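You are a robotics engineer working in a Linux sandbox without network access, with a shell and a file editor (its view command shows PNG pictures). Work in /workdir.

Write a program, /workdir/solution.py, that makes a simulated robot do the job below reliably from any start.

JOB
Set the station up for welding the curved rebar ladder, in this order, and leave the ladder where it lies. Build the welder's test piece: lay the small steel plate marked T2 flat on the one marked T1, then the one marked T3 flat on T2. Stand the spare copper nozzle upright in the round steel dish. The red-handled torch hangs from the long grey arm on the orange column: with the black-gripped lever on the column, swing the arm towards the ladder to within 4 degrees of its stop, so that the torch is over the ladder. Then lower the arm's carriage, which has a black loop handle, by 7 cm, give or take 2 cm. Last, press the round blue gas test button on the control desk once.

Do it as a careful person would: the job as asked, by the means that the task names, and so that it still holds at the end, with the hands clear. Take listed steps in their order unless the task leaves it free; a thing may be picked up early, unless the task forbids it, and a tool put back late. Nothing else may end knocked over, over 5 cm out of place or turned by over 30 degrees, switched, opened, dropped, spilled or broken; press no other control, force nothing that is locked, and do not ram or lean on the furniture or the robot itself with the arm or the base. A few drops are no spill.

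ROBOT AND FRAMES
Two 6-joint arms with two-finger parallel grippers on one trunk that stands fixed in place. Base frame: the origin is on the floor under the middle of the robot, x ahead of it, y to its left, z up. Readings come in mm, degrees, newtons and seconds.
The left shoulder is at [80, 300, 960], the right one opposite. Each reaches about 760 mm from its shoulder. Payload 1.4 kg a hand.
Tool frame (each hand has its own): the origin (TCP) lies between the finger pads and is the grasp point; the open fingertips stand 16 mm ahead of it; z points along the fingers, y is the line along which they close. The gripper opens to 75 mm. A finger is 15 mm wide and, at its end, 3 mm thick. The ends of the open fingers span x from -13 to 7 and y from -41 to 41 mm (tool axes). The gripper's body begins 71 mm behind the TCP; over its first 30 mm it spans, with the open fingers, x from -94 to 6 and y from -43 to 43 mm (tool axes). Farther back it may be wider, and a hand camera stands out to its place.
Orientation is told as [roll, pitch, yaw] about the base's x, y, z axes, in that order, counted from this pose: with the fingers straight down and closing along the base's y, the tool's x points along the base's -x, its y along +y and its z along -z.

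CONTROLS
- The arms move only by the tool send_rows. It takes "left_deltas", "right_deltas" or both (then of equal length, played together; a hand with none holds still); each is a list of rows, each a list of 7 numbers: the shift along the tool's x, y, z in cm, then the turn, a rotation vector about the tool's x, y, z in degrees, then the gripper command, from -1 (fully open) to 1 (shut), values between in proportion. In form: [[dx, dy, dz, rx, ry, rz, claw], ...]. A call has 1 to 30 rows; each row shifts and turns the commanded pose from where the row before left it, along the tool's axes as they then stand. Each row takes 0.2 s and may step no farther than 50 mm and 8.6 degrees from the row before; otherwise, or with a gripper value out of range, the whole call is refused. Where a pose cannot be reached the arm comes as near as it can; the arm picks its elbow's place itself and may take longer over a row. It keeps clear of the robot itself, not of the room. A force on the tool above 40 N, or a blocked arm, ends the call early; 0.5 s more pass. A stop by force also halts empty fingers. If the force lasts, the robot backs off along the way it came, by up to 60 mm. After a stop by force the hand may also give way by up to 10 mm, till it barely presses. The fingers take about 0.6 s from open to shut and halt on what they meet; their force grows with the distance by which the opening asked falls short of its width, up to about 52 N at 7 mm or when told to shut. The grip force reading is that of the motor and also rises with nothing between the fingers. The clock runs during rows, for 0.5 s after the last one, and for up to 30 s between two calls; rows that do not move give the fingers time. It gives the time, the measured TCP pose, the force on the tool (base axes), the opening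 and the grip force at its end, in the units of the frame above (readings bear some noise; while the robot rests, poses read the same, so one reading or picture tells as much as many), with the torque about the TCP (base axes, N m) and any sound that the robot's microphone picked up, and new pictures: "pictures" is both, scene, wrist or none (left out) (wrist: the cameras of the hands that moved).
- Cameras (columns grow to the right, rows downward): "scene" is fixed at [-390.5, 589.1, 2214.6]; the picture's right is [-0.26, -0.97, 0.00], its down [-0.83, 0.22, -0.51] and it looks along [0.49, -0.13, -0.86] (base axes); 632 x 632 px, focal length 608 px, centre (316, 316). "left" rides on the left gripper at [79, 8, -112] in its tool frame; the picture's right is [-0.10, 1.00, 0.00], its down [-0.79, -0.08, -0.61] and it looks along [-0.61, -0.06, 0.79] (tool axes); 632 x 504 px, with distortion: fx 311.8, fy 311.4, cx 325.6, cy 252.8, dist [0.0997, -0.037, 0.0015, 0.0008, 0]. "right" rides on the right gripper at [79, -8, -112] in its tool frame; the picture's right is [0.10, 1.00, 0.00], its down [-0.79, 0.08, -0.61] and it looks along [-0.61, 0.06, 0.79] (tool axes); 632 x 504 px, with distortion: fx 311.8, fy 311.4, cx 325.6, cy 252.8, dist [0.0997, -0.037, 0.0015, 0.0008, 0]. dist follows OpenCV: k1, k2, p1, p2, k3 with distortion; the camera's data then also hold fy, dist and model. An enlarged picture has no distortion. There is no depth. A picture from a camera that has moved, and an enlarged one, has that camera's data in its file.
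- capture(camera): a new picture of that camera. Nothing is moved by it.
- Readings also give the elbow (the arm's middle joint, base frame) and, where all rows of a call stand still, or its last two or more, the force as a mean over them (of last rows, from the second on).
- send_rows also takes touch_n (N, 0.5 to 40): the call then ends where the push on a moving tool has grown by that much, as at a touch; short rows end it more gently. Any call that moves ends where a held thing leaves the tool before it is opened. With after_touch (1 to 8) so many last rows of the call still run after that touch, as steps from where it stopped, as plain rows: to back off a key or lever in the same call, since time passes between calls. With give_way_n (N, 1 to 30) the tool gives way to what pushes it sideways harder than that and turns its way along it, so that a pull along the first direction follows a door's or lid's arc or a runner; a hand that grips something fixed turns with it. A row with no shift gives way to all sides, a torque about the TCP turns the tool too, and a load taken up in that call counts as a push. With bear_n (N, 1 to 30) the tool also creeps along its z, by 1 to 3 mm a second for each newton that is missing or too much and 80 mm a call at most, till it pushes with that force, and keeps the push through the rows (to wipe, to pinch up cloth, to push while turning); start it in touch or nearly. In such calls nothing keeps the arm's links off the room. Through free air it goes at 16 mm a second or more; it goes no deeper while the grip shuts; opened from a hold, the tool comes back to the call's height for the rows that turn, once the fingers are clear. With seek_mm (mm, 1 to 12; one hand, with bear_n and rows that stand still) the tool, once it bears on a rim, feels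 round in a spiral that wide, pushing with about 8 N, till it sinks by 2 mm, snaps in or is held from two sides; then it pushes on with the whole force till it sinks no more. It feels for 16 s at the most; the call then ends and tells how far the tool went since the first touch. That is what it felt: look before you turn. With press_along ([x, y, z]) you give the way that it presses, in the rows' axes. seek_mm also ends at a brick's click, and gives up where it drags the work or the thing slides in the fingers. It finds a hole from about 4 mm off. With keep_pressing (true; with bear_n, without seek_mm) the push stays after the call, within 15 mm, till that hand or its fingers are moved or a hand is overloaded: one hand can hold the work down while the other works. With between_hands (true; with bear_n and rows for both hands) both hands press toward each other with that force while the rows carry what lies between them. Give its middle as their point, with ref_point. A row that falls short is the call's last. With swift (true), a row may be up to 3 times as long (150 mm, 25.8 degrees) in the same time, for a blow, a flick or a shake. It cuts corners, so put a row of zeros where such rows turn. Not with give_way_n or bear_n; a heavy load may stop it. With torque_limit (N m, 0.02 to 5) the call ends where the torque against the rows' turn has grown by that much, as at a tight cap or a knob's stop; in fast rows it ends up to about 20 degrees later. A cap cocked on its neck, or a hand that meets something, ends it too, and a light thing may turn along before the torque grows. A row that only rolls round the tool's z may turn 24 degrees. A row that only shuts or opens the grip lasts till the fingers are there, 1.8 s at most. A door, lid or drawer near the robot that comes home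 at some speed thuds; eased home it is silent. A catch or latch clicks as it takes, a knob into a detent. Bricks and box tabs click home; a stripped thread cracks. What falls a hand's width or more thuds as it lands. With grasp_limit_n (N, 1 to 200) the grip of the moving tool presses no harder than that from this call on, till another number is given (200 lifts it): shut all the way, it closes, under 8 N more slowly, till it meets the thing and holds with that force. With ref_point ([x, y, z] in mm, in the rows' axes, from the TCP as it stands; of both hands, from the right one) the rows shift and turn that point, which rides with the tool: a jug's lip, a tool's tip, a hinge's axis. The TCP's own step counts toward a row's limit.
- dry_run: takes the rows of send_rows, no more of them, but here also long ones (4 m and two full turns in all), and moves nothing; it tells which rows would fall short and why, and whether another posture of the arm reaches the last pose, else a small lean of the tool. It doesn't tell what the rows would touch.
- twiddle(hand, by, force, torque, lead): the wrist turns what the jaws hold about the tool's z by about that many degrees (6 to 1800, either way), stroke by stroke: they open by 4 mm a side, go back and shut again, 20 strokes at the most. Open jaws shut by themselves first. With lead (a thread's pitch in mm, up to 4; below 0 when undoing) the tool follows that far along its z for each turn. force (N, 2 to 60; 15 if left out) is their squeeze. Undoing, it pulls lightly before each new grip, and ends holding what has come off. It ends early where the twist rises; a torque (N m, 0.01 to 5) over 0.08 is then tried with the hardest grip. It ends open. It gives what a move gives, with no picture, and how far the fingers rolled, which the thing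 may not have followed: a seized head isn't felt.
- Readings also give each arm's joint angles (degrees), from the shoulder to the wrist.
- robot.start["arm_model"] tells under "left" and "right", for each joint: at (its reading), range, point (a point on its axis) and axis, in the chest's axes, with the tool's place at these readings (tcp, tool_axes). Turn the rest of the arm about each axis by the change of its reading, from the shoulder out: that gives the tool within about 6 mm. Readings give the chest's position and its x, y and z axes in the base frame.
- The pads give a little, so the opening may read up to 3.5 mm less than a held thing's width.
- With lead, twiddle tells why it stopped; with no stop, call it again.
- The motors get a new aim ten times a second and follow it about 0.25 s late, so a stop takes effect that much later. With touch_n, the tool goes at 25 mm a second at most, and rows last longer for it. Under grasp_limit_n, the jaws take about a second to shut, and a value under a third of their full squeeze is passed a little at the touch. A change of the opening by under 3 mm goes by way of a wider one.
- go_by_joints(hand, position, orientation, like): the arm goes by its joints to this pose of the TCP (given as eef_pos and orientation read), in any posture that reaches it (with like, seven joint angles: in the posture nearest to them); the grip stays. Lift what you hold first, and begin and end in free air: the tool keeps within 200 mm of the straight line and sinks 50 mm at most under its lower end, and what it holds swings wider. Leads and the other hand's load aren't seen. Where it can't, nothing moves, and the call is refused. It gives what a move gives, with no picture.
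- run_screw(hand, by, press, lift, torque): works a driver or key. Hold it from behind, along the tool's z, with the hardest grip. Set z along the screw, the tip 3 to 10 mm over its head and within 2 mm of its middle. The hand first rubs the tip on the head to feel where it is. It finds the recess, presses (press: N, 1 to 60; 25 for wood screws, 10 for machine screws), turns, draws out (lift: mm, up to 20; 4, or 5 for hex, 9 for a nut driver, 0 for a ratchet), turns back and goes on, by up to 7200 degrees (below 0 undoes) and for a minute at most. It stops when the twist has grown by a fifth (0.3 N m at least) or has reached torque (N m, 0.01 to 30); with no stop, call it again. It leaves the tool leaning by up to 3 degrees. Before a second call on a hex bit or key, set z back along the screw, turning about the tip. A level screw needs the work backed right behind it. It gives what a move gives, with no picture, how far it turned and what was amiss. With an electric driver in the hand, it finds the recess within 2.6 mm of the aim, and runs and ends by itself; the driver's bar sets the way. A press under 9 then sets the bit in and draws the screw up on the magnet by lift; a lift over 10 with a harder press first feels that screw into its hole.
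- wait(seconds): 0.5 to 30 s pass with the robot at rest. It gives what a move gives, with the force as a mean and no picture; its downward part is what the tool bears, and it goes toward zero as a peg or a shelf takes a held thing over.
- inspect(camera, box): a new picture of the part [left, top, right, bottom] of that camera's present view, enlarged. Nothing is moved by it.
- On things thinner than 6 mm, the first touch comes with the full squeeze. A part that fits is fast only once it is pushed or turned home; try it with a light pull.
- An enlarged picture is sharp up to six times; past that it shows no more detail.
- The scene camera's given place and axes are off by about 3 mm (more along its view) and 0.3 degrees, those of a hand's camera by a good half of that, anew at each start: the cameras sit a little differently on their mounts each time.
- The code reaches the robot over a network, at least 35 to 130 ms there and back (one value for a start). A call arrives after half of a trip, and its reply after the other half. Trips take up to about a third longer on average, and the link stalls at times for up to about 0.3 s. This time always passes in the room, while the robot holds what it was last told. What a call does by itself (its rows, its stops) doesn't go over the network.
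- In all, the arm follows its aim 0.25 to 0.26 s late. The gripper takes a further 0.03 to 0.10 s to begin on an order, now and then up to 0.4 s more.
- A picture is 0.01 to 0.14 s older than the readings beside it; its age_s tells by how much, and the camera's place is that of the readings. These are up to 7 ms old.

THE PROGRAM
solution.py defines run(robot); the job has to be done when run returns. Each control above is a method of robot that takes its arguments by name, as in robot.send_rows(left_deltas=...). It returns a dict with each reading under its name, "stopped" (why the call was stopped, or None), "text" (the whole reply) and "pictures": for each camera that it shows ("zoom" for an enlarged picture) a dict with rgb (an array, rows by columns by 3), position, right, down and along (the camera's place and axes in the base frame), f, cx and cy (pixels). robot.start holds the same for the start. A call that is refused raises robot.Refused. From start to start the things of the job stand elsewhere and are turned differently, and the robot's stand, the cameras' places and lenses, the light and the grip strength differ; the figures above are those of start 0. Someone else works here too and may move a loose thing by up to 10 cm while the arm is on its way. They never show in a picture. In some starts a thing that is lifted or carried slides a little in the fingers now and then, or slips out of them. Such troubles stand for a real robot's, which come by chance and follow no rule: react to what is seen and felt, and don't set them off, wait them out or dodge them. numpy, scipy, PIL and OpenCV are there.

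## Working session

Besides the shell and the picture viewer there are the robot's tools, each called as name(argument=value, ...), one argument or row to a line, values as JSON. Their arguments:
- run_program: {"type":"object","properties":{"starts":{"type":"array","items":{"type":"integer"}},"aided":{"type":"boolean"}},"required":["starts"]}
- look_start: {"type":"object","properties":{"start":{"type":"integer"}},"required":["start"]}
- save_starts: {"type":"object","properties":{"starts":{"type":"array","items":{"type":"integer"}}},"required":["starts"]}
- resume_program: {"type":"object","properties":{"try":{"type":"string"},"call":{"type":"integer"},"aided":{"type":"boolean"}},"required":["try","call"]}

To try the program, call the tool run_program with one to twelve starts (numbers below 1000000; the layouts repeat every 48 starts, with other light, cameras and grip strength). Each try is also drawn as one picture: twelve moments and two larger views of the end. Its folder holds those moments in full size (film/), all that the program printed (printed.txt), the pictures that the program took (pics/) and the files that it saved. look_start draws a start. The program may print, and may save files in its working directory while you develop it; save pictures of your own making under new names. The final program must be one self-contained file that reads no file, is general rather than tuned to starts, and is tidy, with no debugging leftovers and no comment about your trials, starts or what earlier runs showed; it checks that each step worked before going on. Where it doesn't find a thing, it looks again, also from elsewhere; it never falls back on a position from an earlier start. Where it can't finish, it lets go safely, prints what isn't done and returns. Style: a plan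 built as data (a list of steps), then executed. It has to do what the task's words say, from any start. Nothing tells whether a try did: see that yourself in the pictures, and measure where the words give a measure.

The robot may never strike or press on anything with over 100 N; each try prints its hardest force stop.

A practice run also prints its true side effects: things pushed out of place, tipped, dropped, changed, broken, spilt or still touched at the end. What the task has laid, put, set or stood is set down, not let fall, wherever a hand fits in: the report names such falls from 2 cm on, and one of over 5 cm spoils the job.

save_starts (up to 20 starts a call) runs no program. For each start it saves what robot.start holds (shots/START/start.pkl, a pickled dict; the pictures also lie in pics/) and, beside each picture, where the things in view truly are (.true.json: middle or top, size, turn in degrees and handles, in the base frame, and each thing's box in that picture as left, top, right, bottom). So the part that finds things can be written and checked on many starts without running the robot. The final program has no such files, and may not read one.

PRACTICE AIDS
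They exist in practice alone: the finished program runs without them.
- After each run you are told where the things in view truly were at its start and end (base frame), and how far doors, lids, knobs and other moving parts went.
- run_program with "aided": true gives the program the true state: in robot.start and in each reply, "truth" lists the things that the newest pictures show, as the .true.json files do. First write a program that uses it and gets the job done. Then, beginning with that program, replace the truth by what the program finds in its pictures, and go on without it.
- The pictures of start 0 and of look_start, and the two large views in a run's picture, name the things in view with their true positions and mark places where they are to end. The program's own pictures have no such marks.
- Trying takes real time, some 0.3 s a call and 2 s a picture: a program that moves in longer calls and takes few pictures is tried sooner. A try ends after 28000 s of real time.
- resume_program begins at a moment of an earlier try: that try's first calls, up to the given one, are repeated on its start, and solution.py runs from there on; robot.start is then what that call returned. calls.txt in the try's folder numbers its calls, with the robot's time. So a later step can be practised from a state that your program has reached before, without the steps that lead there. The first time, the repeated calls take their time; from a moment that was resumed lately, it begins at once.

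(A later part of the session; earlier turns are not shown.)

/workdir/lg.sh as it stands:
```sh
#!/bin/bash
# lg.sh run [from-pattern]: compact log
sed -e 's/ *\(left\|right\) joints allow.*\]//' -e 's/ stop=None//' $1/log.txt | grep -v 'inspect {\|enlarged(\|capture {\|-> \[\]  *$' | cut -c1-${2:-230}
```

```bash
cd /workdir && cat src/h_handling.py src/i_controls.py src/j_plan.py
```

```text
# ---------------------------------------------------------------- picking and placing

def home_in(cell, arm, view, name):
    """Fit a resting thing anew to a close view; False if it does not lie about where it did.

    Its height is known, and so is its place if the view could not be located: those offsets are the hand's.
    """
    pose, sag = cell.places[name], 1.5 if view.located else 3
    if name == 'dish':
        free, spans = motions(x=8, y=8), (9, 7, 6, 6)
    elif name == 'nozzle':
        free, spans = motions(5, 5, sag, yaw=0 if is_level(pose) else 4) @ np.kron(np.eye(2), pose[:3, :3]), (7, 4, 2, 1.2)
    else:
        free, spans = motions(5, 5, sag, *[0 if is_level(pose) else 3] * 2, 4), (7, 4, 2, 1.2)
    fit = fit_outline(view, outline_for(name, pose), pose, free, spans)
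    if fit.support < 0.52 or fit.shown < 0.25 or apart(fit.pose, pose) > 14:
        return False
    astray = (place_of(fit.pose) - place_of(pose)) * ((0, 0, 1) if view.located else 1)
    arm.correct(-astray)
    cell.places[name] = shift(*-astray) @ fit.pose
    return True


def pick(cell, name, move):
    """Close the hand on the thing and lift it."""
    arm, cell.places[name] = move.arm, cell.places[name] @ move.turned
    arm.set_opening(move.opening)
    cell.go(arm, arm.joints_for(hovering(name, cell.places[name] @ move.tool, False)))
    arm.settle(3)
    cell.unseen.add(name)
    if not home_in(cell, arm, cell.view(arm), name):
        raise Trouble(f'{name} is no longer where it was')
    tool = cell.places[name] @ move.tool
    if name in PLATES:
        arm.glide(shift(z=13) @ tool)
        arm.settle(0.8 if move.opening > PLATE[0] else 1.5)
    arm.glide(tool, pace=8)
    arm.settle(1.5)
    miss = to_vector(inverse(arm.true_pose()) @ tool) * (1, 0, 1, 0, 1, 0)
    cell.handled.add(name)
    arm.set_opening(0)
    width = 2 * NOZZLE_RADIUS if name == 'nozzle' else PLATE[int(move.opening < PLATE[0])]
    if not width - 7 < arm.opening < width + 4:
        raise Trouble(f'the fingers did not get {name}')
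    cell.load = Load(arm, name, from_vector(miss) @ inverse(move.tool), move.opening)
    cell.dropped.discard(name)
    arm.glide(shift(z=10) @ tool, hovering(name, tool, True), pace=8)
    arm.settle(4)
    check_hold(cell, arm.view())


def check_hold(cell, view):
    """See how the load sits in the fingers; between the pads it can only slide and pivot."""
    arm, name, held, _ = cell.load
    if arm.opening < 10:
        raise Trouble(f'{name} has slipped out of the fingers')
    tool = arm.true_pose()

    def outline(hand, view):
        samples = np.array((nozzle_outline if name == 'nozzle' else plate_outline)(hand @ held, view))
        return np.c_[apply(held, samples[:, :3]), samples[:, 3:6] @ held[:3, :3].T, samples[:, 6]]

    def fitted(sunk=0, pivoted=0):
        start = shift(z=-sunk) @ tool @ shift(z=10) @ turn('y', pivoted) @ shift(z=-10)
        return fit_outline(view, outline, start, motions(x=2.5, y=1, z=2.5, pitch=1.5), (5, 3, 2, 1.2))

    fit = fitted()
    if fit.support < 0.68 and name == 'nozzle':
        slid = best_of(map(fitted, *grid((0, 8, 16), np.arange(-30, 31, 10))))
        fit = slid if slid.support > fit.support + 0.15 else fit
    seen = inverse(tool) @ fit.pose @ held
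    moved = to_vector(inverse(held) @ seen)
    if fit.support > 0.6 and (length(moved[:3]) > 4 or length(moved[3:]) > 5):
        cell.load = cell.load._replace(held=seen)


def carry(cell, goal):
    """Bring the load to hover over its goal; returns the view from there."""
    arm, name, held, _ = cell.load
    cell.go(arm, arm.joints_for(hovering(name, goal @ inverse(held), True)))
    arm.settle(3)
    view = cell.view(arm)
    check_hold(cell, view)
    return cell.beside_load(arm, view)


def set_down(cell, goal):
    """Lower the load until it rests, let go and draw back."""
    arm, name, held, opening = cell.load
    tool = goal @ inverse(held)
    arm.glide(shift(z=10) @ tool, pace=8)
    arm.settle(1.5)
    for depth in range(4, 30, 4):
        arm.glide(shift(z=-depth) @ tool, pace=4)
        if arm.true_pose()[2, 3] > tool[2, 3] - depth + 4:
            break
    arm.relax()
    cell.places[name], cell.load = goal, None
    arm.set_opening(opening)
    arm.glide(hovering(name, tool, False), pace=8)


def deliver(cell, base):
    """Set the load down on the base, wherever that is seen to be."""
    arm = cell.load.arm
    for _ in range(4):
        view = carry(cell, best_goal(cell, *goals_on(cell, base)))
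        if home_in(cell, arm, view, base):
            goal = best_goal(cell, *goals_on(cell, base))
            off = to_vector(inverse(goal) @ arm.true_pose() @ cell.load.held)
            if length(off[:2]) < 25 and length(off[3:]) < 25:
                return set_down(cell, goal)
        elif not cell.take_note([base], (view, place_of(cell.places[base]), 130)):
            break
    cell.unseen.add(base)
    raise Trouble(f'{base} is no longer where it was')


def put_aside(cell, spot=None):
    """Set the load down on this spot or on a free one nearby, upright if it can be."""
    arm, name, held, _ = cell.load
    if spot is None:
        attitudes = [np.eye(4)] + [LYING, LYING @ turn('z', 180)] * (name == 'nozzle')
        goals, flaws = zip(*(goals_aside(cell, name, arm.true_pose() @ held, attitude) for attitude in attitudes))
        spot = best_goal(cell, np.concatenate(goals), np.concatenate([flaws[0]] + [f + 100 for f in flaws[1:]]))
    carry(cell, spot)
    set_down(cell, spot if cell.load.held is held else best_goal(cell, spot[None], np.zeros(1)))


def push(cell, name):
    """Push a plate that cannot be pinched where it lies, with the shut fingertips sliding on the table."""
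    cell.find(name, plan_push(cell, name).arm)
    _, arm, first, last = plan_push(cell, name)
    cell.make_room_for(arm)
    arm.set_opening(0)
    cell.go(arm, arm.joints_for(shift(z=22) @ first))
    arm.settle(2)
    cell.unseen.add(name)
    arm.glide(shift(z=-6) @ first, shift(z=-6) @ last, pace=6)
    arm.relax()
    arm.glide(shift(z=30) @ arm.true_pose())
    arm.set_opening(FULL_OPENING)


def put_on(cell, name, base):
    """Make one move that brings the thing onto the base, or nearer to it, and look at the outcome."""
    def plan():
        for above in cell.on_top_of(name)[-1:]:
            return above, None, plan_move(cell, above, *goals_aside(cell, above, cell.places[above]))
        move = plan_move(cell, name, *goals_on(cell, base))
        if move is None and not is_level(cell.places[name]):
            return name, None, plan_move(cell, name, *goals_aside(cell, name, cell.places[name]))
        return name, base, move

    def due():
        return not cell.rests_on(name, base) and all(is_on(cell, *pair) for pair in resting)

    resting = [pair for pair in itertools.permutations(PLATES, 2) if pair[0] == base and is_on(cell, *pair)]
    for thing in (base, name):
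        if thing not in cell.places or thing in cell.unseen:
            cell.find(thing)
    if not due():
        return
    thing, target, move = plan()
    if move:
        if target and move.spot is None:
            cell.find(target, move.arm)
        cell.find(thing, move.arm)
    else:
        cell.find(thing)
    if not due():
        return
    thing, target, move = plan()
    if move is None:
        if thing not in PLATES:
            raise Trouble(f'{thing} is out of reach')
        return push(cell, thing)
    if not move.arm.calibrated:
        cell.find(thing, move.arm)
    cell.make_room_for(move.arm)
    pick(cell, thing, move)
    if target and move.spot is None:
        deliver(cell, target)
    else:
        put_aside(cell, move.spot)
    cell.find(thing, move.arm)


def is_on(cell, name, base):
    return name not in cell.unseen and cell.rests_on(name, base)


# ---------------------------------------------------------------- the lever, the carriage and the button

BAR_APPROACH, SWING_LEEWAY = 55.0, 3.0


def lever_frame(station, boom):
    """The middle of the lever's grip, x along it."""
    return boom_frame(station, boom.swing, LEVER_Z) @ flat(0, -np.mean(LEVER_GRIP), 0, -90)


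def handle_frame(station, boom):
    """The middle of the loop handle's bar, x along it."""
    return boom_frame(station, boom.swing, boom.handle_z) @ shift(y=-HANDLE_OUT)


def dark_bar(view, frames, half, radius):
    """For each frame: how clearly a dark bar lies along its x, from 0 to 1."""
    axis = apply(frames, line((-half, 0, 0), (half, 0, 0), 9))
    aside = np.cross(frames[:, None, :3, 0], axis - view.eye)
    aside /= length(aside)[..., None]
    image = np.log(balanced(view).max(2) + 0.1)
    left, inner_left, inner_right, right = (view.sample(image, axis + aside * radius * part)
                                            for part in (-1.45, -0.6, 0.6, 1.45))
    contrast = sum(np.tanh(step / 0.5) for step in (left - inner_left, right - inner_right)) / 2
    return (contrast * view.sees(axis) * (inner_left + inner_right < 2 * np.log(0.6))).mean(-1)


def peak_of(values, scores):
    """The value in the middle of the scores' peak, or None if there is no clear one."""
    best = scores.argmax()
    parts, _ = ndimage.label(scores > 0.8 * scores[best])
    if scores[best] < 0.5 or parts.max() > 1:
        return None
    return np.average(values, weights=parts * (scores - 0.8 * scores[best]))


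def read_swing(station, view):
    swings = np.arange(SWING_RANGE[0] - 6, SWING_RANGE[1] + 6, 0.25)
    return peak_of(swings, dark_bar(view, lever_frame(station, Boom(swings, 0)), 36, LEVER_RADIUS))


def read_handle(station, view, swing):
    heights = np.arange(HANDLE_RANGE[0] - 20, HANDLE_RANGE[1] + 20)
    return peak_of(heights, dark_bar(view, handle_frame(station, Boom(swing, heights)), 50, HANDLE_RADIUS))


def plan_bar_grip(cell, arm, name, frame_at, booms):
    """The best grip (tool in the bar's frame) for taking a bar through these states."""
    spin, tilt, flip, along = grid(range(0, 360, 15), range(-75, 76, 15), (0, 180), (-25, 0, 25))
    grips = shift(along) @ turn('x', spin) @ turn('y', tilt) @ turn('z', flip) @ shift(z=4)
    frames = np.array([frame_at(cell.station, boom) for boom in booms])
    slack = arm.slack(arm.joints_for(frames[:, None] @ grips)).min(0)
    keep = slack > 2
    if not keep.any():
        raise Trouble(f'the {name} is out of reach')
    grips, clear = grips[keep], 40
    for frame, boom in ((frames[0], booms[0]), (frames[-1], booms[-1])):
        around = cell.surroundings(arm, alone=True, boom=boom)
        q = arm.joints_for(frame @ grips @ shift(z=[0, -25, -BAR_APPROACH])[:, None])
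        clear = np.minimum(clear, around.clearance(q, FULL_OPENING, touching=[name]).min(0))
    pull = place_of(inverse(frames[0]) @ frames[1])
    by_friction = 1 - abs(grips[:, :3, 1] @ pull) / length(pull)
    cost = 10 * by_friction + abs(tilt[keep]) / 6 + abs(along[keep]) / 8 - clear - np.minimum(slack[keep], 12)
    if clear.max() < 8:
        raise Trouble(f'there is no room for the hand at the {name}')
    return grips[np.where(clear >= 8, cost, np.inf).argmin()]


def first_reading(read, views, what):
    for view in views:
        value = read(view)
        if value is not None:
            return value
    raise Trouble(f'{what} is nowhere to be seen')


def arm_for_controls(cell):
    """The arm on the column's side, with open fingers and freshly located on the desk."""
    arm = cell.arm_near(place_of(cell.station))
    arm.set_opening(FULL_OPENING)
    for point in apply(cell.station, DESK_TILES[::-1]):
        for _ in cell.views_of(arm, point, 30, 200):
            if arm.calibrated:
                break
    return arm


def see_boom(cell, arm):
    """The torch arm's swing and height as the hand's camera sees them."""
    station = cell.station
    lever = place_of(lever_frame(station, cell.boom or Boom(np.mean(SWING_RANGE), 0)))
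    swing = first_reading(lambda view: read_swing(station, view), cell.views_of(arm, lever, 30, 180), 'the lever')
    handle = place_of(handle_frame(station, Boom(swing, np.mean(HANDLE_RANGE))))
    height = first_reading(lambda view: read_handle(station, view, swing), cell.views_of(arm, handle, 100, 180), 'the handle')
    return Boom(swing, height)


def grip_bar(cell, arm, name, frame_at, booms, radius):
    """Close the hand on a bar that is to go through these states; returns the tool in the bar's frame."""
    grip = plan_bar_grip(cell, arm, name, frame_at, booms)
    tool = frame_at(cell.station, booms[0]) @ grip
    cell.go(arm, arm.joints_for(tool @ shift(z=-BAR_APPROACH)))
    arm.settle(4)
    arm.glide(tool)
    arm.settle(3)
    arm.set_opening(0)
    if abs(arm.opening - 2 * radius) > 7:
        raise Trouble(f'the fingers did not get the {name}')
    arm.relax()
    return grip


def leave_bar(arm):
    arm.relax()
    arm.set_opening(FULL_OPENING)
    arm.glide(arm.true_pose() @ shift(z=-BAR_APPROACH))


def swing_boom(cell):
    """Lead the lever until it rests lightly against its stop."""
    arm, station = arm_for_controls(cell), cell.station
    start = cell.boom = see_boom(cell, arm)
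    booms = [start._replace(swing=swing) for swing in np.linspace(start.swing, -8, 5)]
    grip = grip_bar(cell, arm, 'lever', lever_frame, booms, LEVER_RADIUS)
    cell.boom, aim, felt = None, start.swing, [start.swing] * 2
    while felt[-1] > SWING_LEEWAY or felt[-3 % len(felt)] - felt[-1] > 0.7 or felt[-1] - aim < 6:
        if felt[-1] - aim > 16:
            raise Trouble('the lever does not give way')
        aim -= 3 if felt[-1] > 6 else 1.5
        arm.glide(lever_frame(station, start._replace(swing=aim)) @ grip, pace=6)
        x, y, _ = place_of(inverse(boom_frame(station, 0)) @ arm.true_pose() @ inverse(grip))
        felt.append(np.degrees(np.arctan2(x, -y)))
    cell.boom = start._replace(swing=0.0)
    leave_bar(arm)
    seen = see_boom(cell, arm)
    cell.boom = seen._replace(swing=max((seen.swing + felt[-1]) / 2, 0))
    cell.handle_start = cell.handle_start or seen.handle_z


def is_swung(cell):
    return cell.handle_start is not None and cell.boom is not None and cell.boom.swing < SWING_LEEWAY


def lower_carriage(cell, drop):
    """Pull the carriage by its handle until it has come down by `drop`."""
    arm, station, start = cell.arm_near(place_of(cell.station)), cell.station, cell.boom
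    if cell.handle_unseen:
        start = cell.boom = start._replace(handle_z=see_boom(cell, arm).handle_z)
    way = cell.handle_start - drop - start.handle_z
    booms = [start._replace(handle_z=start.handle_z + part) for part in np.linspace(0, way + 40 * np.sign(way), 5)]
    grip = grip_bar(cell, arm, 'handle', handle_frame, booms, HANDLE_RADIUS)
    top, aim, gone, cell.handle_unseen = arm.true_pose()[2, 3], 0, 0, True
    while (way - gone) * np.sign(way) > 0:
        if abs(aim - gone) > 150:
            raise Trouble('the carriage does not give way')
        aim += np.sign(way) * (15 if abs(way - gone) > 25 else 8)
        arm.glide(handle_frame(station, start._replace(handle_z=start.handle_z + aim)) @ grip, pace=6)
        gone = arm.true_pose()[2, 3] - top
        cell.boom = start._replace(handle_z=start.handle_z + gone)
    leave_bar(arm)
    cell.boom = start._replace(handle_z=(cell.boom.handle_z + see_boom(cell, arm).handle_z) / 2)
    cell.handle_unseen = False


def is_lowered(cell, drop):
    return is_swung(cell) and not cell.handle_unseen and abs(cell.handle_start - drop - cell.boom.handle_z) < 12


def find_button(view, near):
    """The middle of the round blue button's top, if the view shows one near this place."""
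    points = patch_of_table(near, 50, BUTTON_Z - 4, 1)
    parts, count = ndimage.label(view.sample(colour_maps(view)['blue'], points) > 0.4)
    for part in range(1, count + 1):
        blob = points[parts == part]
        middle = blob.mean(0)
        if 350 < len(blob) < 1300 and length(blob - middle).max() < 25 and length(middle - near) < 30:
            return np.r_[middle[:2], BUTTON_Z]
    return None


def press_button(cell):
    """Push the button down with shut fingers until it clicks, and let it rise."""
    near = apply(cell.station, [GAS_BUTTON])[0]
    arm = cell.arm_near(near)
    top = first_reading(lambda view: find_button(view, near), cell.views_of(arm, near, 30, 90), 'the blue button')
    arm.set_opening(0)
    aims = pointing_at(arm, top, (0, 10, 20, 30, 40))
    tools = aims.pose @ inverse(SHUT_TIP)
    q = arm.joints_for(shift(z=[0, 50])[:, None] @ tools)
    clear, slack = cell.surroundings(arm).clearance(q).min(0), arm.slack(q).min(0)
    tool = tools[np.argmax(np.minimum(clear, 12) * 3 + np.minimum(slack, 15) - aims.lean / 4 - abs(aims.yaw) / 20)]
    cell.go(arm, arm.joints_for(shift(z=40) @ tool))
    arm.glide(shift(z=15) @ tool)
    arm.settle(1.5)
    for depth in range(-6, 40, 3):
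        arm.glide(shift(z=-depth) @ tool, pace=3)
        if arm.clicked:
            cell.pressed = True
            arm.glide(shift(z=-depth - 7) @ tool, pace=3)
        if cell.pressed or arm.true_pose()[2, 3] > tool[2, 3] - depth + 25:
            break
    arm.glide(shift(z=50) @ tool)


def is_pressed(cell):
    return cell.pressed


# ---------------------------------------------------------------- the job

Step = namedtuple('Step', 'words act holds arguments')
PLAN = [
    Step('lay plate T2 on T1', put_on, is_on, ('T2', 'T1')),
    Step('lay plate T3 on T2', put_on, is_on, ('T3', 'T2')),
    Step('stand the nozzle in the dish', put_on, is_on, ('nozzle', 'dish')),
    Step('swing the torch arm to its stop', swing_boom, is_swung, ()),
    Step('lower the carriage', lower_carriage, is_lowered, (70,)),
    Step('press the gas test button', press_button, is_pressed, ()),
]
ATTEMPTS = 12


def draw_back(cell, arm):
    """Take the hand out the way it came in, and upwards where there is room; it lets go of what it touches."""
    arm.relax()
    if arm.opening > 10:
        arm.set_opening(max(arm.opening + 20, 60))
    back = arm.true_pose() @ shift(z=-BAR_APPROACH)
    ways = np.stack(np.broadcast_arrays(shift(z=[5, 20, 30, 0]) @ arm.true_pose(), shift(z=[50, 50, 25, 0]) @ back), 1)
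    clear = cell.surroundings(arm, without=cell.unseen).clearance(arm.joints_for(ways))
    if clear.min(1).max() > -20:
        arm.glide(*ways[np.minimum(clear, (5, 25)).sum(1).argmax()])
    arm.set_opening(FULL_OPENING)


def let_down(cell):
    """Set the load down just as it hangs."""
    arm, name, held, _ = cell.load
    pose = arm.true_pose() @ held
    lowest = apply(arm.true_pose(), cell.load_points(arm))[:, 2].min()
    set_down(cell, shift(z=cell.floor_under(name, pose) - lowest) @ pose)
    cell.dropped.add(name)


def recover(cell):
    """Set down what is still held and bring the hands into free air."""
    for way_out in (put_aside, put_aside, let_down):
        if cell.load and cell.load.arm.opening > 10:
            with contextlib.suppress(Trouble):
                way_out(cell)
    if cell.load:
        arm, name, held, _ = cell.load
        pose = arm.true_pose() @ held
        cell.places[name], cell.load = flat(*place_of(pose)[:2], cell.floor_under(name, pose), yaw_of(pose)), None
        cell.dropped.add(name)
    for arm in cell.arms:
        if arm not in cell.parked:
            draw_back(cell, arm)


def open_steps(cell):
    return [step for step in PLAN if not step.holds(cell, *step.arguments)]


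def execute(cell):
    """Work at the first step that does not hold until all hold or one has had its attempts."""
    attempts, troubled = dict.fromkeys(PLAN, 0), False
    while open_steps(cell) and attempts[open_steps(cell)[0]] < ATTEMPTS:
        step = open_steps(cell)[0]
        attempts[step] += 1
        try:
            if troubled:
                recover(cell)
            step.act(cell, *step.arguments)
            troubled = False
        except (Trouble, cell.robot.Refused) as trouble:
            print(f'{step.words}: {trouble}')
            troubled = True
    if troubled:
        recover(cell)


def run(robot):
    cell = Cell(robot)
    try:
        cell.find_station()
        cell.survey()
        execute(cell)
        for arm in cell.arms:
            cell.park(arm)
    except (Trouble, robot.Refused) as trouble:
        print(trouble)
    for step in open_steps(cell):
        print('not done:', step.words)
```

```bash
cd /workdir && ./lg.sh runs/027_start27 200 | tail -150
```

```text
#222 t=480.3 left rows=5 pos=[512.7, 626.0, 1032.4] F=[-6.2, -3.7, -2.3] w=75.0 g=0.0
  glide(left <512.1 624.3 1033.3 y-70 t133.1> ) -> None off[-2.8,-0.1,-1.5] 
#223 t=481.1 left rows=1 pos=[515.7, 627.4, 1035.5] F=[-4.0, -2.6, -1.6] w=75.0 g=0.1
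  settle(left 3 ) -> None [-1.5,-1.4,-0.6,0.4,-0.2,-0.0] calls=1 
#224 t=482.7 left rows=2 pos=[514.2, 627.1, 1032.7] F=[-4.7, -2.8, 0.5] w=27.6 g=55.1
#225 t=483.5 left rows=1 pos=[513.1, 628.4, 1032.4] F=[-0.7, -0.7, 1.4] w=27.6 g=55.4
 } grip_bar -> <-1.0 2.7 -2.7 y11 t133.1>  
#226 t=484.6 left rows=2 pos=[511.5, 629.1, 1033.2] F=[7.3, 1.1, -0.3] w=27.6 g=55.2
 glide(left <500.0 622.5 1033.3 y-73 t133.1> pace=6) -> None off[8.1,4.7,-0.7] 
#227 t=485.8 left rows=3 pos=[510.0, 629.0, 1034.0] F=[16.2, 8.5, 3.1] w=27.6 g=55.2
 glide(left <487.7 621.5 1033.3 y-76 t133.1> pace=6) -> None off[18.9,5.8,-0.0] 
#228 t=487.0 left rows=3 pos=[501.7, 627.8, 1034.1] F=[12.9, 6.3, 0.8] w=27.6 g=54.7
 glide(left <475.4 621.0 1033.3 y-79 t133.1> pace=6) -> None off[22.9,5.1,-0.2] 
#229 t=488.2 left rows=3 pos=[491.4, 626.7, 1034.3] F=[14.0, 6.9, -0.3] w=27.6 g=55.3
 glide(left <463.1 621.2 1033.3 y-82 t133.1> pace=6) -> None off[24.9,3.8,-0.2] 
#230 t=489.4 left rows=3 pos=[478.4, 626.1, 1034.6] F=[6.6, -0.3, -1.4] w=27.6 g=55.3
 glide(left <450.8 622.1 1033.3 y-85 t133.1> pace=6) -> None off[24.2,2.5,-0.1] 
#231 t=490.7 left rows=3 pos=[466.5, 626.2, 1034.6] F=[10.6, 1.6, -0.4] w=27.6 g=54.8
 glide(left <438.6 623.6 1033.3 y-88 t133.1> pace=6) -> None off[24.5,1.1,-0.4] 
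#232 t=491.9 left rows=3 pos=[455.0, 627.0, 1035.3] F=[12.0, 2.2, 0.0] w=27.6 g=54.5
 glide(left <426.5 625.7 1033.3 y-91 t133.1> pace=6) -> None off[25.1,-0.1,0.1] 
#233 t=493.1 left rows=3 pos=[442.7, 628.0, 1035.5] F=[8.7, -1.7, -0.3] w=27.6 g=54.8
 glide(left <414.5 628.5 1033.3 y-94 t133.1> pace=6) -> None off[24.7,-1.8,-0.1] 
#234 t=494.3 left rows=3 pos=[431.4, 629.8, 1036.1] F=[9.5, -3.1, 0.0] w=27.6 g=54.9
 glide(left <402.7 631.9 1033.3 y-97 t133.1> pace=6) -> None off[25.2,-3.4,0.2] 
#235 t=495.3 left rows=2 pos=[425.5, 630.9, 1036.0] F=[6.9, -7.2, -1.3] w=27.5 g=54.8
 glide(left <396.9 633.8 1033.3 y-99 t133.1> pace=6) -> None off[25.1,-4.2,-0.1] 
#236 t=496.3 left rows=2 pos=[419.3, 632.6, 1036.2] F=[7.9, -7.5, -0.9] w=27.5 g=54.8
 glide(left <391.1 635.9 1033.3 y-100 t133.1> pace=6) -> None off[24.7,-4.5,-0.1] 
#237 t=497.3 left rows=2 pos=[414.7, 633.4, 1036.4] F=[9.6, -4.8, -0.1] w=27.5 g=55.1
 glide(left <385.3 638.1 1033.3 y-102 t133.1> pace=6) -> None off[25.8,-6.0,-0.1] 
#238 t=498.3 left rows=2 pos=[409.3, 635.3, 1036.7] F=[9.4, -7.3, -2.8] w=27.5 g=54.2
 glide(left <379.7 640.5 1033.3 y-103 t133.1> pace=6) -> None off[26.0,-6.4,0.1] 
#239 t=499.3 left rows=2 pos=[408.8, 635.3, 1037.3] F=[15.0, -3.3, -0.2] w=27.5 g=55.3
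 glide(left <374.0 643.0 1033.3 y-105 t133.1> pace=6) -> None off[31.1,-9.0,0.5] 
#240 t=500.3 left rows=2 pos=[408.1, 635.4, 1037.4] F=[14.5, -8.5, -0.8] w=27.5 g=55.3
 glide(left <368.5 645.7 1033.3 y-106 t133.1> pace=6) -> None off[35.9,-11.6,0.5] 
#241 t=501.7 left rows=4 pos=[411.5, 633.8, 1036.6] F=[1.8, 5.4, 4.3] w=27.3 g=54.7
#242 t=503.7 left rows=2 pos=[411.6, 633.6, 1036.9] F=[-0.4, -1.9, -0.9] w=75.1 g=0.1
#243 t=505.3 left rows=5 pos=[374.8, 634.7, 1071.9] F=[-1.6, -9.2, -4.7] w=75.1 g=0.1 | the left forearm leant on something, up to 6 N
 glide(left <367.0 638.8 1069.3 y-103 t131.0> ) -> None off[3.7,-5.4,-1.6] 
 see_boom( left ) {
  park( right ) -> None  
#244 t=512.1 left rows=30 pos=[350.1, 585.4, 1121.2] F=[1.1, 1.9, 1.5] w=75.1 g=0.1 | the left forearm leant on something, up to 8 N
#245 t=515.8 left rows=15 pos=[336.1, 562.2, 1180.5] F=[-1.5, 0.3, -2.2] w=75.1 g=0.1
   view(left ) -> view246  
   locate( left view246 ) -> True  
  view( left ) -> view246  
  read_swing(<473.3 856.0 0.0 y0 t0.0> view246 ) -> -0.55  
  park( right ) -> None  
#247 t=523.1 left rows=30 pos=[304.7, 555.7, 1215.7] F=[1.7, 0.4, 2.7] w=75.1 g=0.0
#248 t=525.3 left rows=8 pos=[300.8, 546.2, 1229.1] F=[2.9, -0.6, 4.9] w=75.1 g=0.1
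   view(left ) -> view249  
   locate( left view249 ) -> False  
   locate( left view249 ) -> False  
  view( left ) -> view249  
  read_handle(<473.3 856.0 0.0 y0 t0.0> view249 -0.55 ) -> 1253.97  
 } see_boom -> [-0.55 1253.97]  
} swing_boom -> None  [4s]
lower_carriage( 70 ) {
 grip_bar( left handle handle_frame [[0 1253.97] [0 1226.47] [0 1198.97] [0 1171.47] [0 1143.97]] 9.00 ) {
#250 t=532.6 left rows=30 pos=[402.3, 630.6, 1253.6] F=[-5.4, -0.4, -2.6] w=75.1 g=0.2
#251 t=534.6 left rows=7 pos=[433.8, 622.3, 1250.8] F=[-3.4, -1.6, -0.7] w=75.1 g=0.0
  settle(left 4 ) -> None [-0.5,0.0,0.4,-0.2,0.1,0.0] calls=0 
#252 t=536.2 left rows=5 pos=[449.2, 673.9, 1252.7] F=[-5.1, -3.8, -4.0] w=75.1 g=0.2
  glide(left <443.0 669.8 1254.0 y163 t90.0> ) -> None off[0.1,-0.8,1.7] 
  settle(left 3 ) -> None [-0.3,1.7,-0.7,-0.5,0.2,-0.3] calls=0 
#253 t=537.6 left rows=2 pos=[449.9, 674.2, 1253.1] F=[-4.9, -2.6, -0.2] w=15.5 g=55.0
#254 t=538.4 left rows=1 pos=[450.2, 674.2, 1253.1] F=[-6.3, -5.1, -0.6] w=15.5 g=54.6
 } grip_bar -> <25.0 4.0 -0.0 y-180 t90.0>  
#255 t=539.6 left rows=3 pos=[449.7, 674.0, 1253.0] F=[7.7, 3.9, 6.7] w=15.5 g=54.9
 glide(left <443.0 669.8 1239.0 y163 t90.0> pace=6) -> None off[0.5,-0.7,16.9] 
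#256 t=540.8 left rows=3 pos=[451.1, 673.3, 1252.4] F=[7.3, 5.4, 8.2] w=15.5 g=55.0
 glide(left <443.0 669.8 1224.0 y163 t90.0> pace=6) -> None off[1.8,-1.4,31.3] 
#257 t=542.0 left rows=3 pos=[451.4, 673.4, 1251.9] F=[9.3, 6.9, 10.1] w=15.5 g=55.7
 glide(left <443.0 669.8 1209.0 y163 t90.0> pace=6) -> None off[2.0,-1.4,45.8] 
#258 t=543.2 left rows=3 pos=[451.8, 673.9, 1251.0] F=[8.7, 8.6, 12.9] w=15.5 g=55.0
 glide(left <443.0 669.8 1194.0 y163 t90.0> pace=6) -> None off[2.3,-0.9,59.9] 
#259 t=544.5 left rows=3 pos=[451.7, 674.2, 1242.2] F=[7.2, 6.6, 10.9] w=15.5 g=54.7
 glide(left <443.0 669.8 1179.0 y163 t90.0> pace=6) -> None off[2.3,-0.7,66.2] 
#260 t=545.7 left rows=3 pos=[451.7, 674.1, 1232.9] F=[7.4, 9.9, 13.7] w=15.5 g=55.3
 glide(left <443.0 669.8 1164.0 y163 t90.0> pace=6) -> None off[2.3,-0.8,71.9] 
#261 t=546.9 left rows=3 pos=[451.8, 674.1, 1222.0] F=[6.0, 8.0, 14.0] w=15.5 g=54.7
 glide(left <443.0 669.8 1149.0 y163 t90.0> pace=6) -> None off[2.5,-0.8,76.0] 
#262 t=548.2 left rows=3 pos=[452.0, 674.4, 1211.1] F=[3.2, 7.4, 13.0] w=15.5 g=54.6
 glide(left <443.0 669.8 1134.0 y163 t90.0> pace=6) -> None off[2.7,-0.5,80.1] 
#263 t=549.4 left rows=3 pos=[451.9, 674.7, 1200.6] F=[2.1, 5.7, 13.9] w=15.5 g=55.1
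 glide(left <443.0 669.8 1119.0 y163 t90.0> pace=6) -> None off[2.7,-0.3,84.7] 
#264 t=550.4 left rows=2 pos=[451.9, 674.8, 1195.4] F=[1.2, 5.7, 15.1] w=15.5 g=55.0
 glide(left <443.0 669.8 1111.0 y163 t90.0> pace=6) -> None off[2.7,-0.2,87.5] 
#265 t=551.5 left rows=2 pos=[451.9, 674.7, 1188.2] F=[2.3, 6.2, 15.3] w=15.5 g=54.9
 glide(left <443.0 669.8 1103.0 y163 t90.0> pace=6) -> None off[2.8,-0.3,88.3] 
#266 t=552.5 left rows=2 pos=[452.0, 674.8, 1182.6] F=[1.2, 5.7, 15.2] w=15.5 g=54.7
 glide(left <443.0 669.8 1095.0 y163 t90.0> pace=6) -> None off[2.9,-0.2,90.7] 
#267 t=554.9 left rows=9 pos=[451.8, 675.3, 1186.7] F=[-3.0, -1.7, -0.9] w=15.4 g=54.5
#268 t=556.3 left rows=2 pos=[451.7, 675.4, 1186.3] F=[1.1, -0.3, 1.0] w=75.1 g=0.1
#269 t=557.9 left rows=5 pos=[433.5, 627.0, 1174.5] F=[4.3, 2.7, 0.2] w=75.1 g=0.1
 glide(left <425.8 620.2 1177.6 y158 t77.7> ) -> None off[1.6,1.5,0.1] 
 see_boom( left ) {
  park( right ) -> None  
#270 t=564.6 left rows=30 pos=[443.9, 640.5, 1185.1] F=[0.8, -0.6, -0.6] w=75.1 g=0.1
#271 t=569.9 left rows=23 pos=[334.4, 562.7, 1179.6] F=[-1.1, -1.0, -4.5] w=75.1 g=0.1
   view(left ) -> view272  
   locate( left view272 ) -> True  
  view( left ) -> view272  
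  read_swing(<473.3 856.0 0.0 y0 t0.0> view272 ) -> -0.67  
  park( right ) -> None  
#273 t=577.2 left rows=30 pos=[304.4, 557.6, 1214.6] F=[2.4, 0.2, 2.4] w=75.1 g=0.0
#274 t=579.4 left rows=8 pos=[300.1, 546.7, 1228.6] F=[0.6, 1.4, -0.1] w=75.1 g=0.0
   view(left ) -> view275  
   locate( left view275 ) -> False  
   locate( left view275 ) -> False  
  view( left ) -> view275  
  read_handle(<473.3 856.0 0.0 y0 t0.0> view275 -0.67 ) -> 1187.08  
 } see_boom -> [-0.67 1187.08]  
} lower_carriage -> None  
press_button( ) {
 park( right ) -> None  
#276 t=585.3 left rows=23 pos=[216.1, 605.2, 1021.4] F=[-2.5, -4.9, -3.2] w=75.1 g=0.0
  view(left ) -> view277  
  locate( left view277 ) -> False  
  locate( left view277 ) -> True  
 view( left ) -> view277  
 find_button(view277 [219.9,621.3,935.0] ) -> [217.6,620.7,935.0]  
#278 t=587.6 left rows=2 pos=[215.6, 606.0, 1021.9] F=[-0.5, -2.0, -1.1] w=0.1 g=42.2
#279 t=589.5 left rows=6 pos=[221.1, 621.1, 994.9] F=[2.2, 2.4, 1.1] w=0.1 g=42.0
#280 t=590.6 left rows=3 pos=[221.3, 620.5, 968.1] F=[0.7, 2.6, 3.0] w=0.1 g=41.9
 glide(left <215.6 616.7 965.4 y-116 t160.0> ) -> None off[1.0,3.4,0.8] 
#281 t=591.5 left rows=1 pos=[221.0, 617.8, 966.2] F=[2.9, 5.3, 1.2] w=0.1 g=42.8
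 settle(left 1.50 ) -> None [-0.5,-0.4,1.3,-0.0,0.1,0.0] calls=1 
#282 t=592.9 left rows=4 pos=[220.9, 618.6, 957.9] F=[1.0, 3.1, 1.7] w=0.1 g=41.9
 glide(left <215.6 616.7 956.4 y-116 t160.0> pace=3) -> None off[0.7,1.4,-0.4] 
#283 t=593.9 left rows=2 pos=[220.0, 618.1, 953.4] F=[-0.8, -2.1, -0.5] w=0.1 g=41.6
 glide(left <215.6 616.7 953.4 y-116 t160.0> pace=3) -> None off[-0.2,0.9,-1.9] 
#284 t=594.9 left rows=2 pos=[220.0, 618.2, 953.0] F=[1.0, 0.8, 3.5] w=0.1 g=42.0
 glide(left <215.6 616.7 950.4 y-116 t160.0> pace=3) -> None off[-0.2,1.0,0.7] 
#285 t=595.9 left rows=2 pos=[219.9, 618.4, 951.8] F=[1.9, 1.7, 3.3] w=0.1 g=42.1
 glide(left <215.6 616.7 947.4 y-116 t160.0> pace=3) -> None off[-0.2,1.2,2.5] 
#286 t=596.9 left rows=2 pos=[220.2, 618.1, 950.2] F=[2.6, 3.0, 6.1] w=0.1 g=42.2
 glide(left <215.6 616.7 944.4 y-116 t160.0> pace=3) -> None off[0.0,0.9,3.9] 
#287 t=597.9 left rows=2 pos=[219.8, 618.4, 948.3] F=[1.9, 2.2, 6.2] w=0.1 g=42.3 | heard: click
 glide(left <215.6 616.7 941.4 y-116 t160.0> pace=3) -> None off[-0.3,1.2,5.0] 
#288 t=599.1 left rows=3 pos=[219.5, 618.2, 947.3] F=[1.5, 1.9, 9.3] w=0.1 g=42.4
 glide(left <215.6 616.7 934.4 y-116 t160.0> pace=3) -> None off[-0.6,1.0,11.1] 
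#289 t=601.0 left rows=6 pos=[221.3, 618.4, 1002.8] F=[-2.4, -4.7, -2.9] w=0.1 g=42.1
 glide(left <215.6 616.7 1000.4 y-116 t160.0> ) -> None off[0.8,1.4,0.5] 
} press_button -> None  
#290 t=603.6 left rows=10 pos=[306.2, 507.0, 1069.0] F=[-2.8, -1.3, -5.7] w=0.1 g=42.4
park( left ) -> None  
park( right ) -> None  
```

```bash
cd /workdir && grep -n "fell short\|put_on(\|^} \|dish\|leant\|touch" runs/027_start27/log.txt | cut -c1-220 | head -100; cat lg.sh sg.sh
```

```text
32: take_note( [T1 T2 T3 nozzle dish] [view5 [636.8,-483.6,900.0] 150] [view6 [636.2,-253.6,900.0] 150] [view7 [635.6,-23.6,900.0] 150] [view8 [635.0,206.4,900.0] 150] [view9 [634.4,436.4,900.0] 150] [view10 [887.0,-592.
33:} survey -> [T1 nozzle T2 dish T3]  [6s]
34:put_on( T2 T1 ) {
132:} put_on -> None  [9s]
133:put_on( T3 T2 ) {
175:} put_on -> None  [10s]
176:put_on( T3 T2 ) {
223:} put_on -> None  [15s]
224:put_on( T3 T2 ) {
321:} put_on -> None  [21s]
322:put_on( T3 T2 ) {
426:} put_on -> None  [8s]
427:put_on( nozzle dish ) {
429: find( dish right ) {
438:  take_note( [dish] [view165 [628.9,-235.9,900.0] 150] ) -> [dish] dish<630.1 -237.6 900.0 y0 t0.0> 
476: deliver( dish ) {
494:  home_in( right view184 dish ) -> False  
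495:  take_note( [dish] [view184 [630.1,-237.6,900.0] 130] ) -> [dish] dish<627.1 -154.6 900.0 y0 t0.0> 
508:  home_in( right view186 dish ) -> True  
533: find( nozzle right ) RAISED Trouble('the right arm fell short of its aim')
534:put_on( nozzle dish ) RAISED Trouble('the right arm fell short of its aim')
541:} recover -> None  
542:put_on( nozzle dish ) {
552:} put_on -> None  
633:#243 t=505.3 left rows=5 pos=[374.8, 634.7, 1071.9] F=[-1.6, -9.2, -4.7] w=75.1 g=0.1 stop=None  left joints allow a turn about the tool's z of: [140.0, -100.0] | the left forearm leant on something, up to 6 N
637:#244 t=512.1 left rows=30 pos=[350.1, 585.4, 1121.2] F=[1.1, 1.9, 1.5] w=75.1 g=0.1 stop=None  left joints allow a turn about the tool's z of: [60.0, -180.0] | the left forearm leant on something, up to 8 N
654:} swing_boom -> None  [4s]
713:} lower_carriage -> None  
745:} press_button -> None  
#!/bin/bash
# lg.sh run [from-pattern]: compact log
sed -e 's/ *\(left\|right\) joints allow.*\]//' -e 's/ stop=None//' $1/log.txt | grep -v 'inspect {\|enlarged(\|capture {\|-> \[\]  *$' | cut -c1-${2:-230}
#!/bin/bash
./lg.sh $1 ${2:-190} | grep -v "park(\|view(\|locate(.*True\|^#\|glide(.*None\|settle(.*None\|{$\|^ *} .* -> None"
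```

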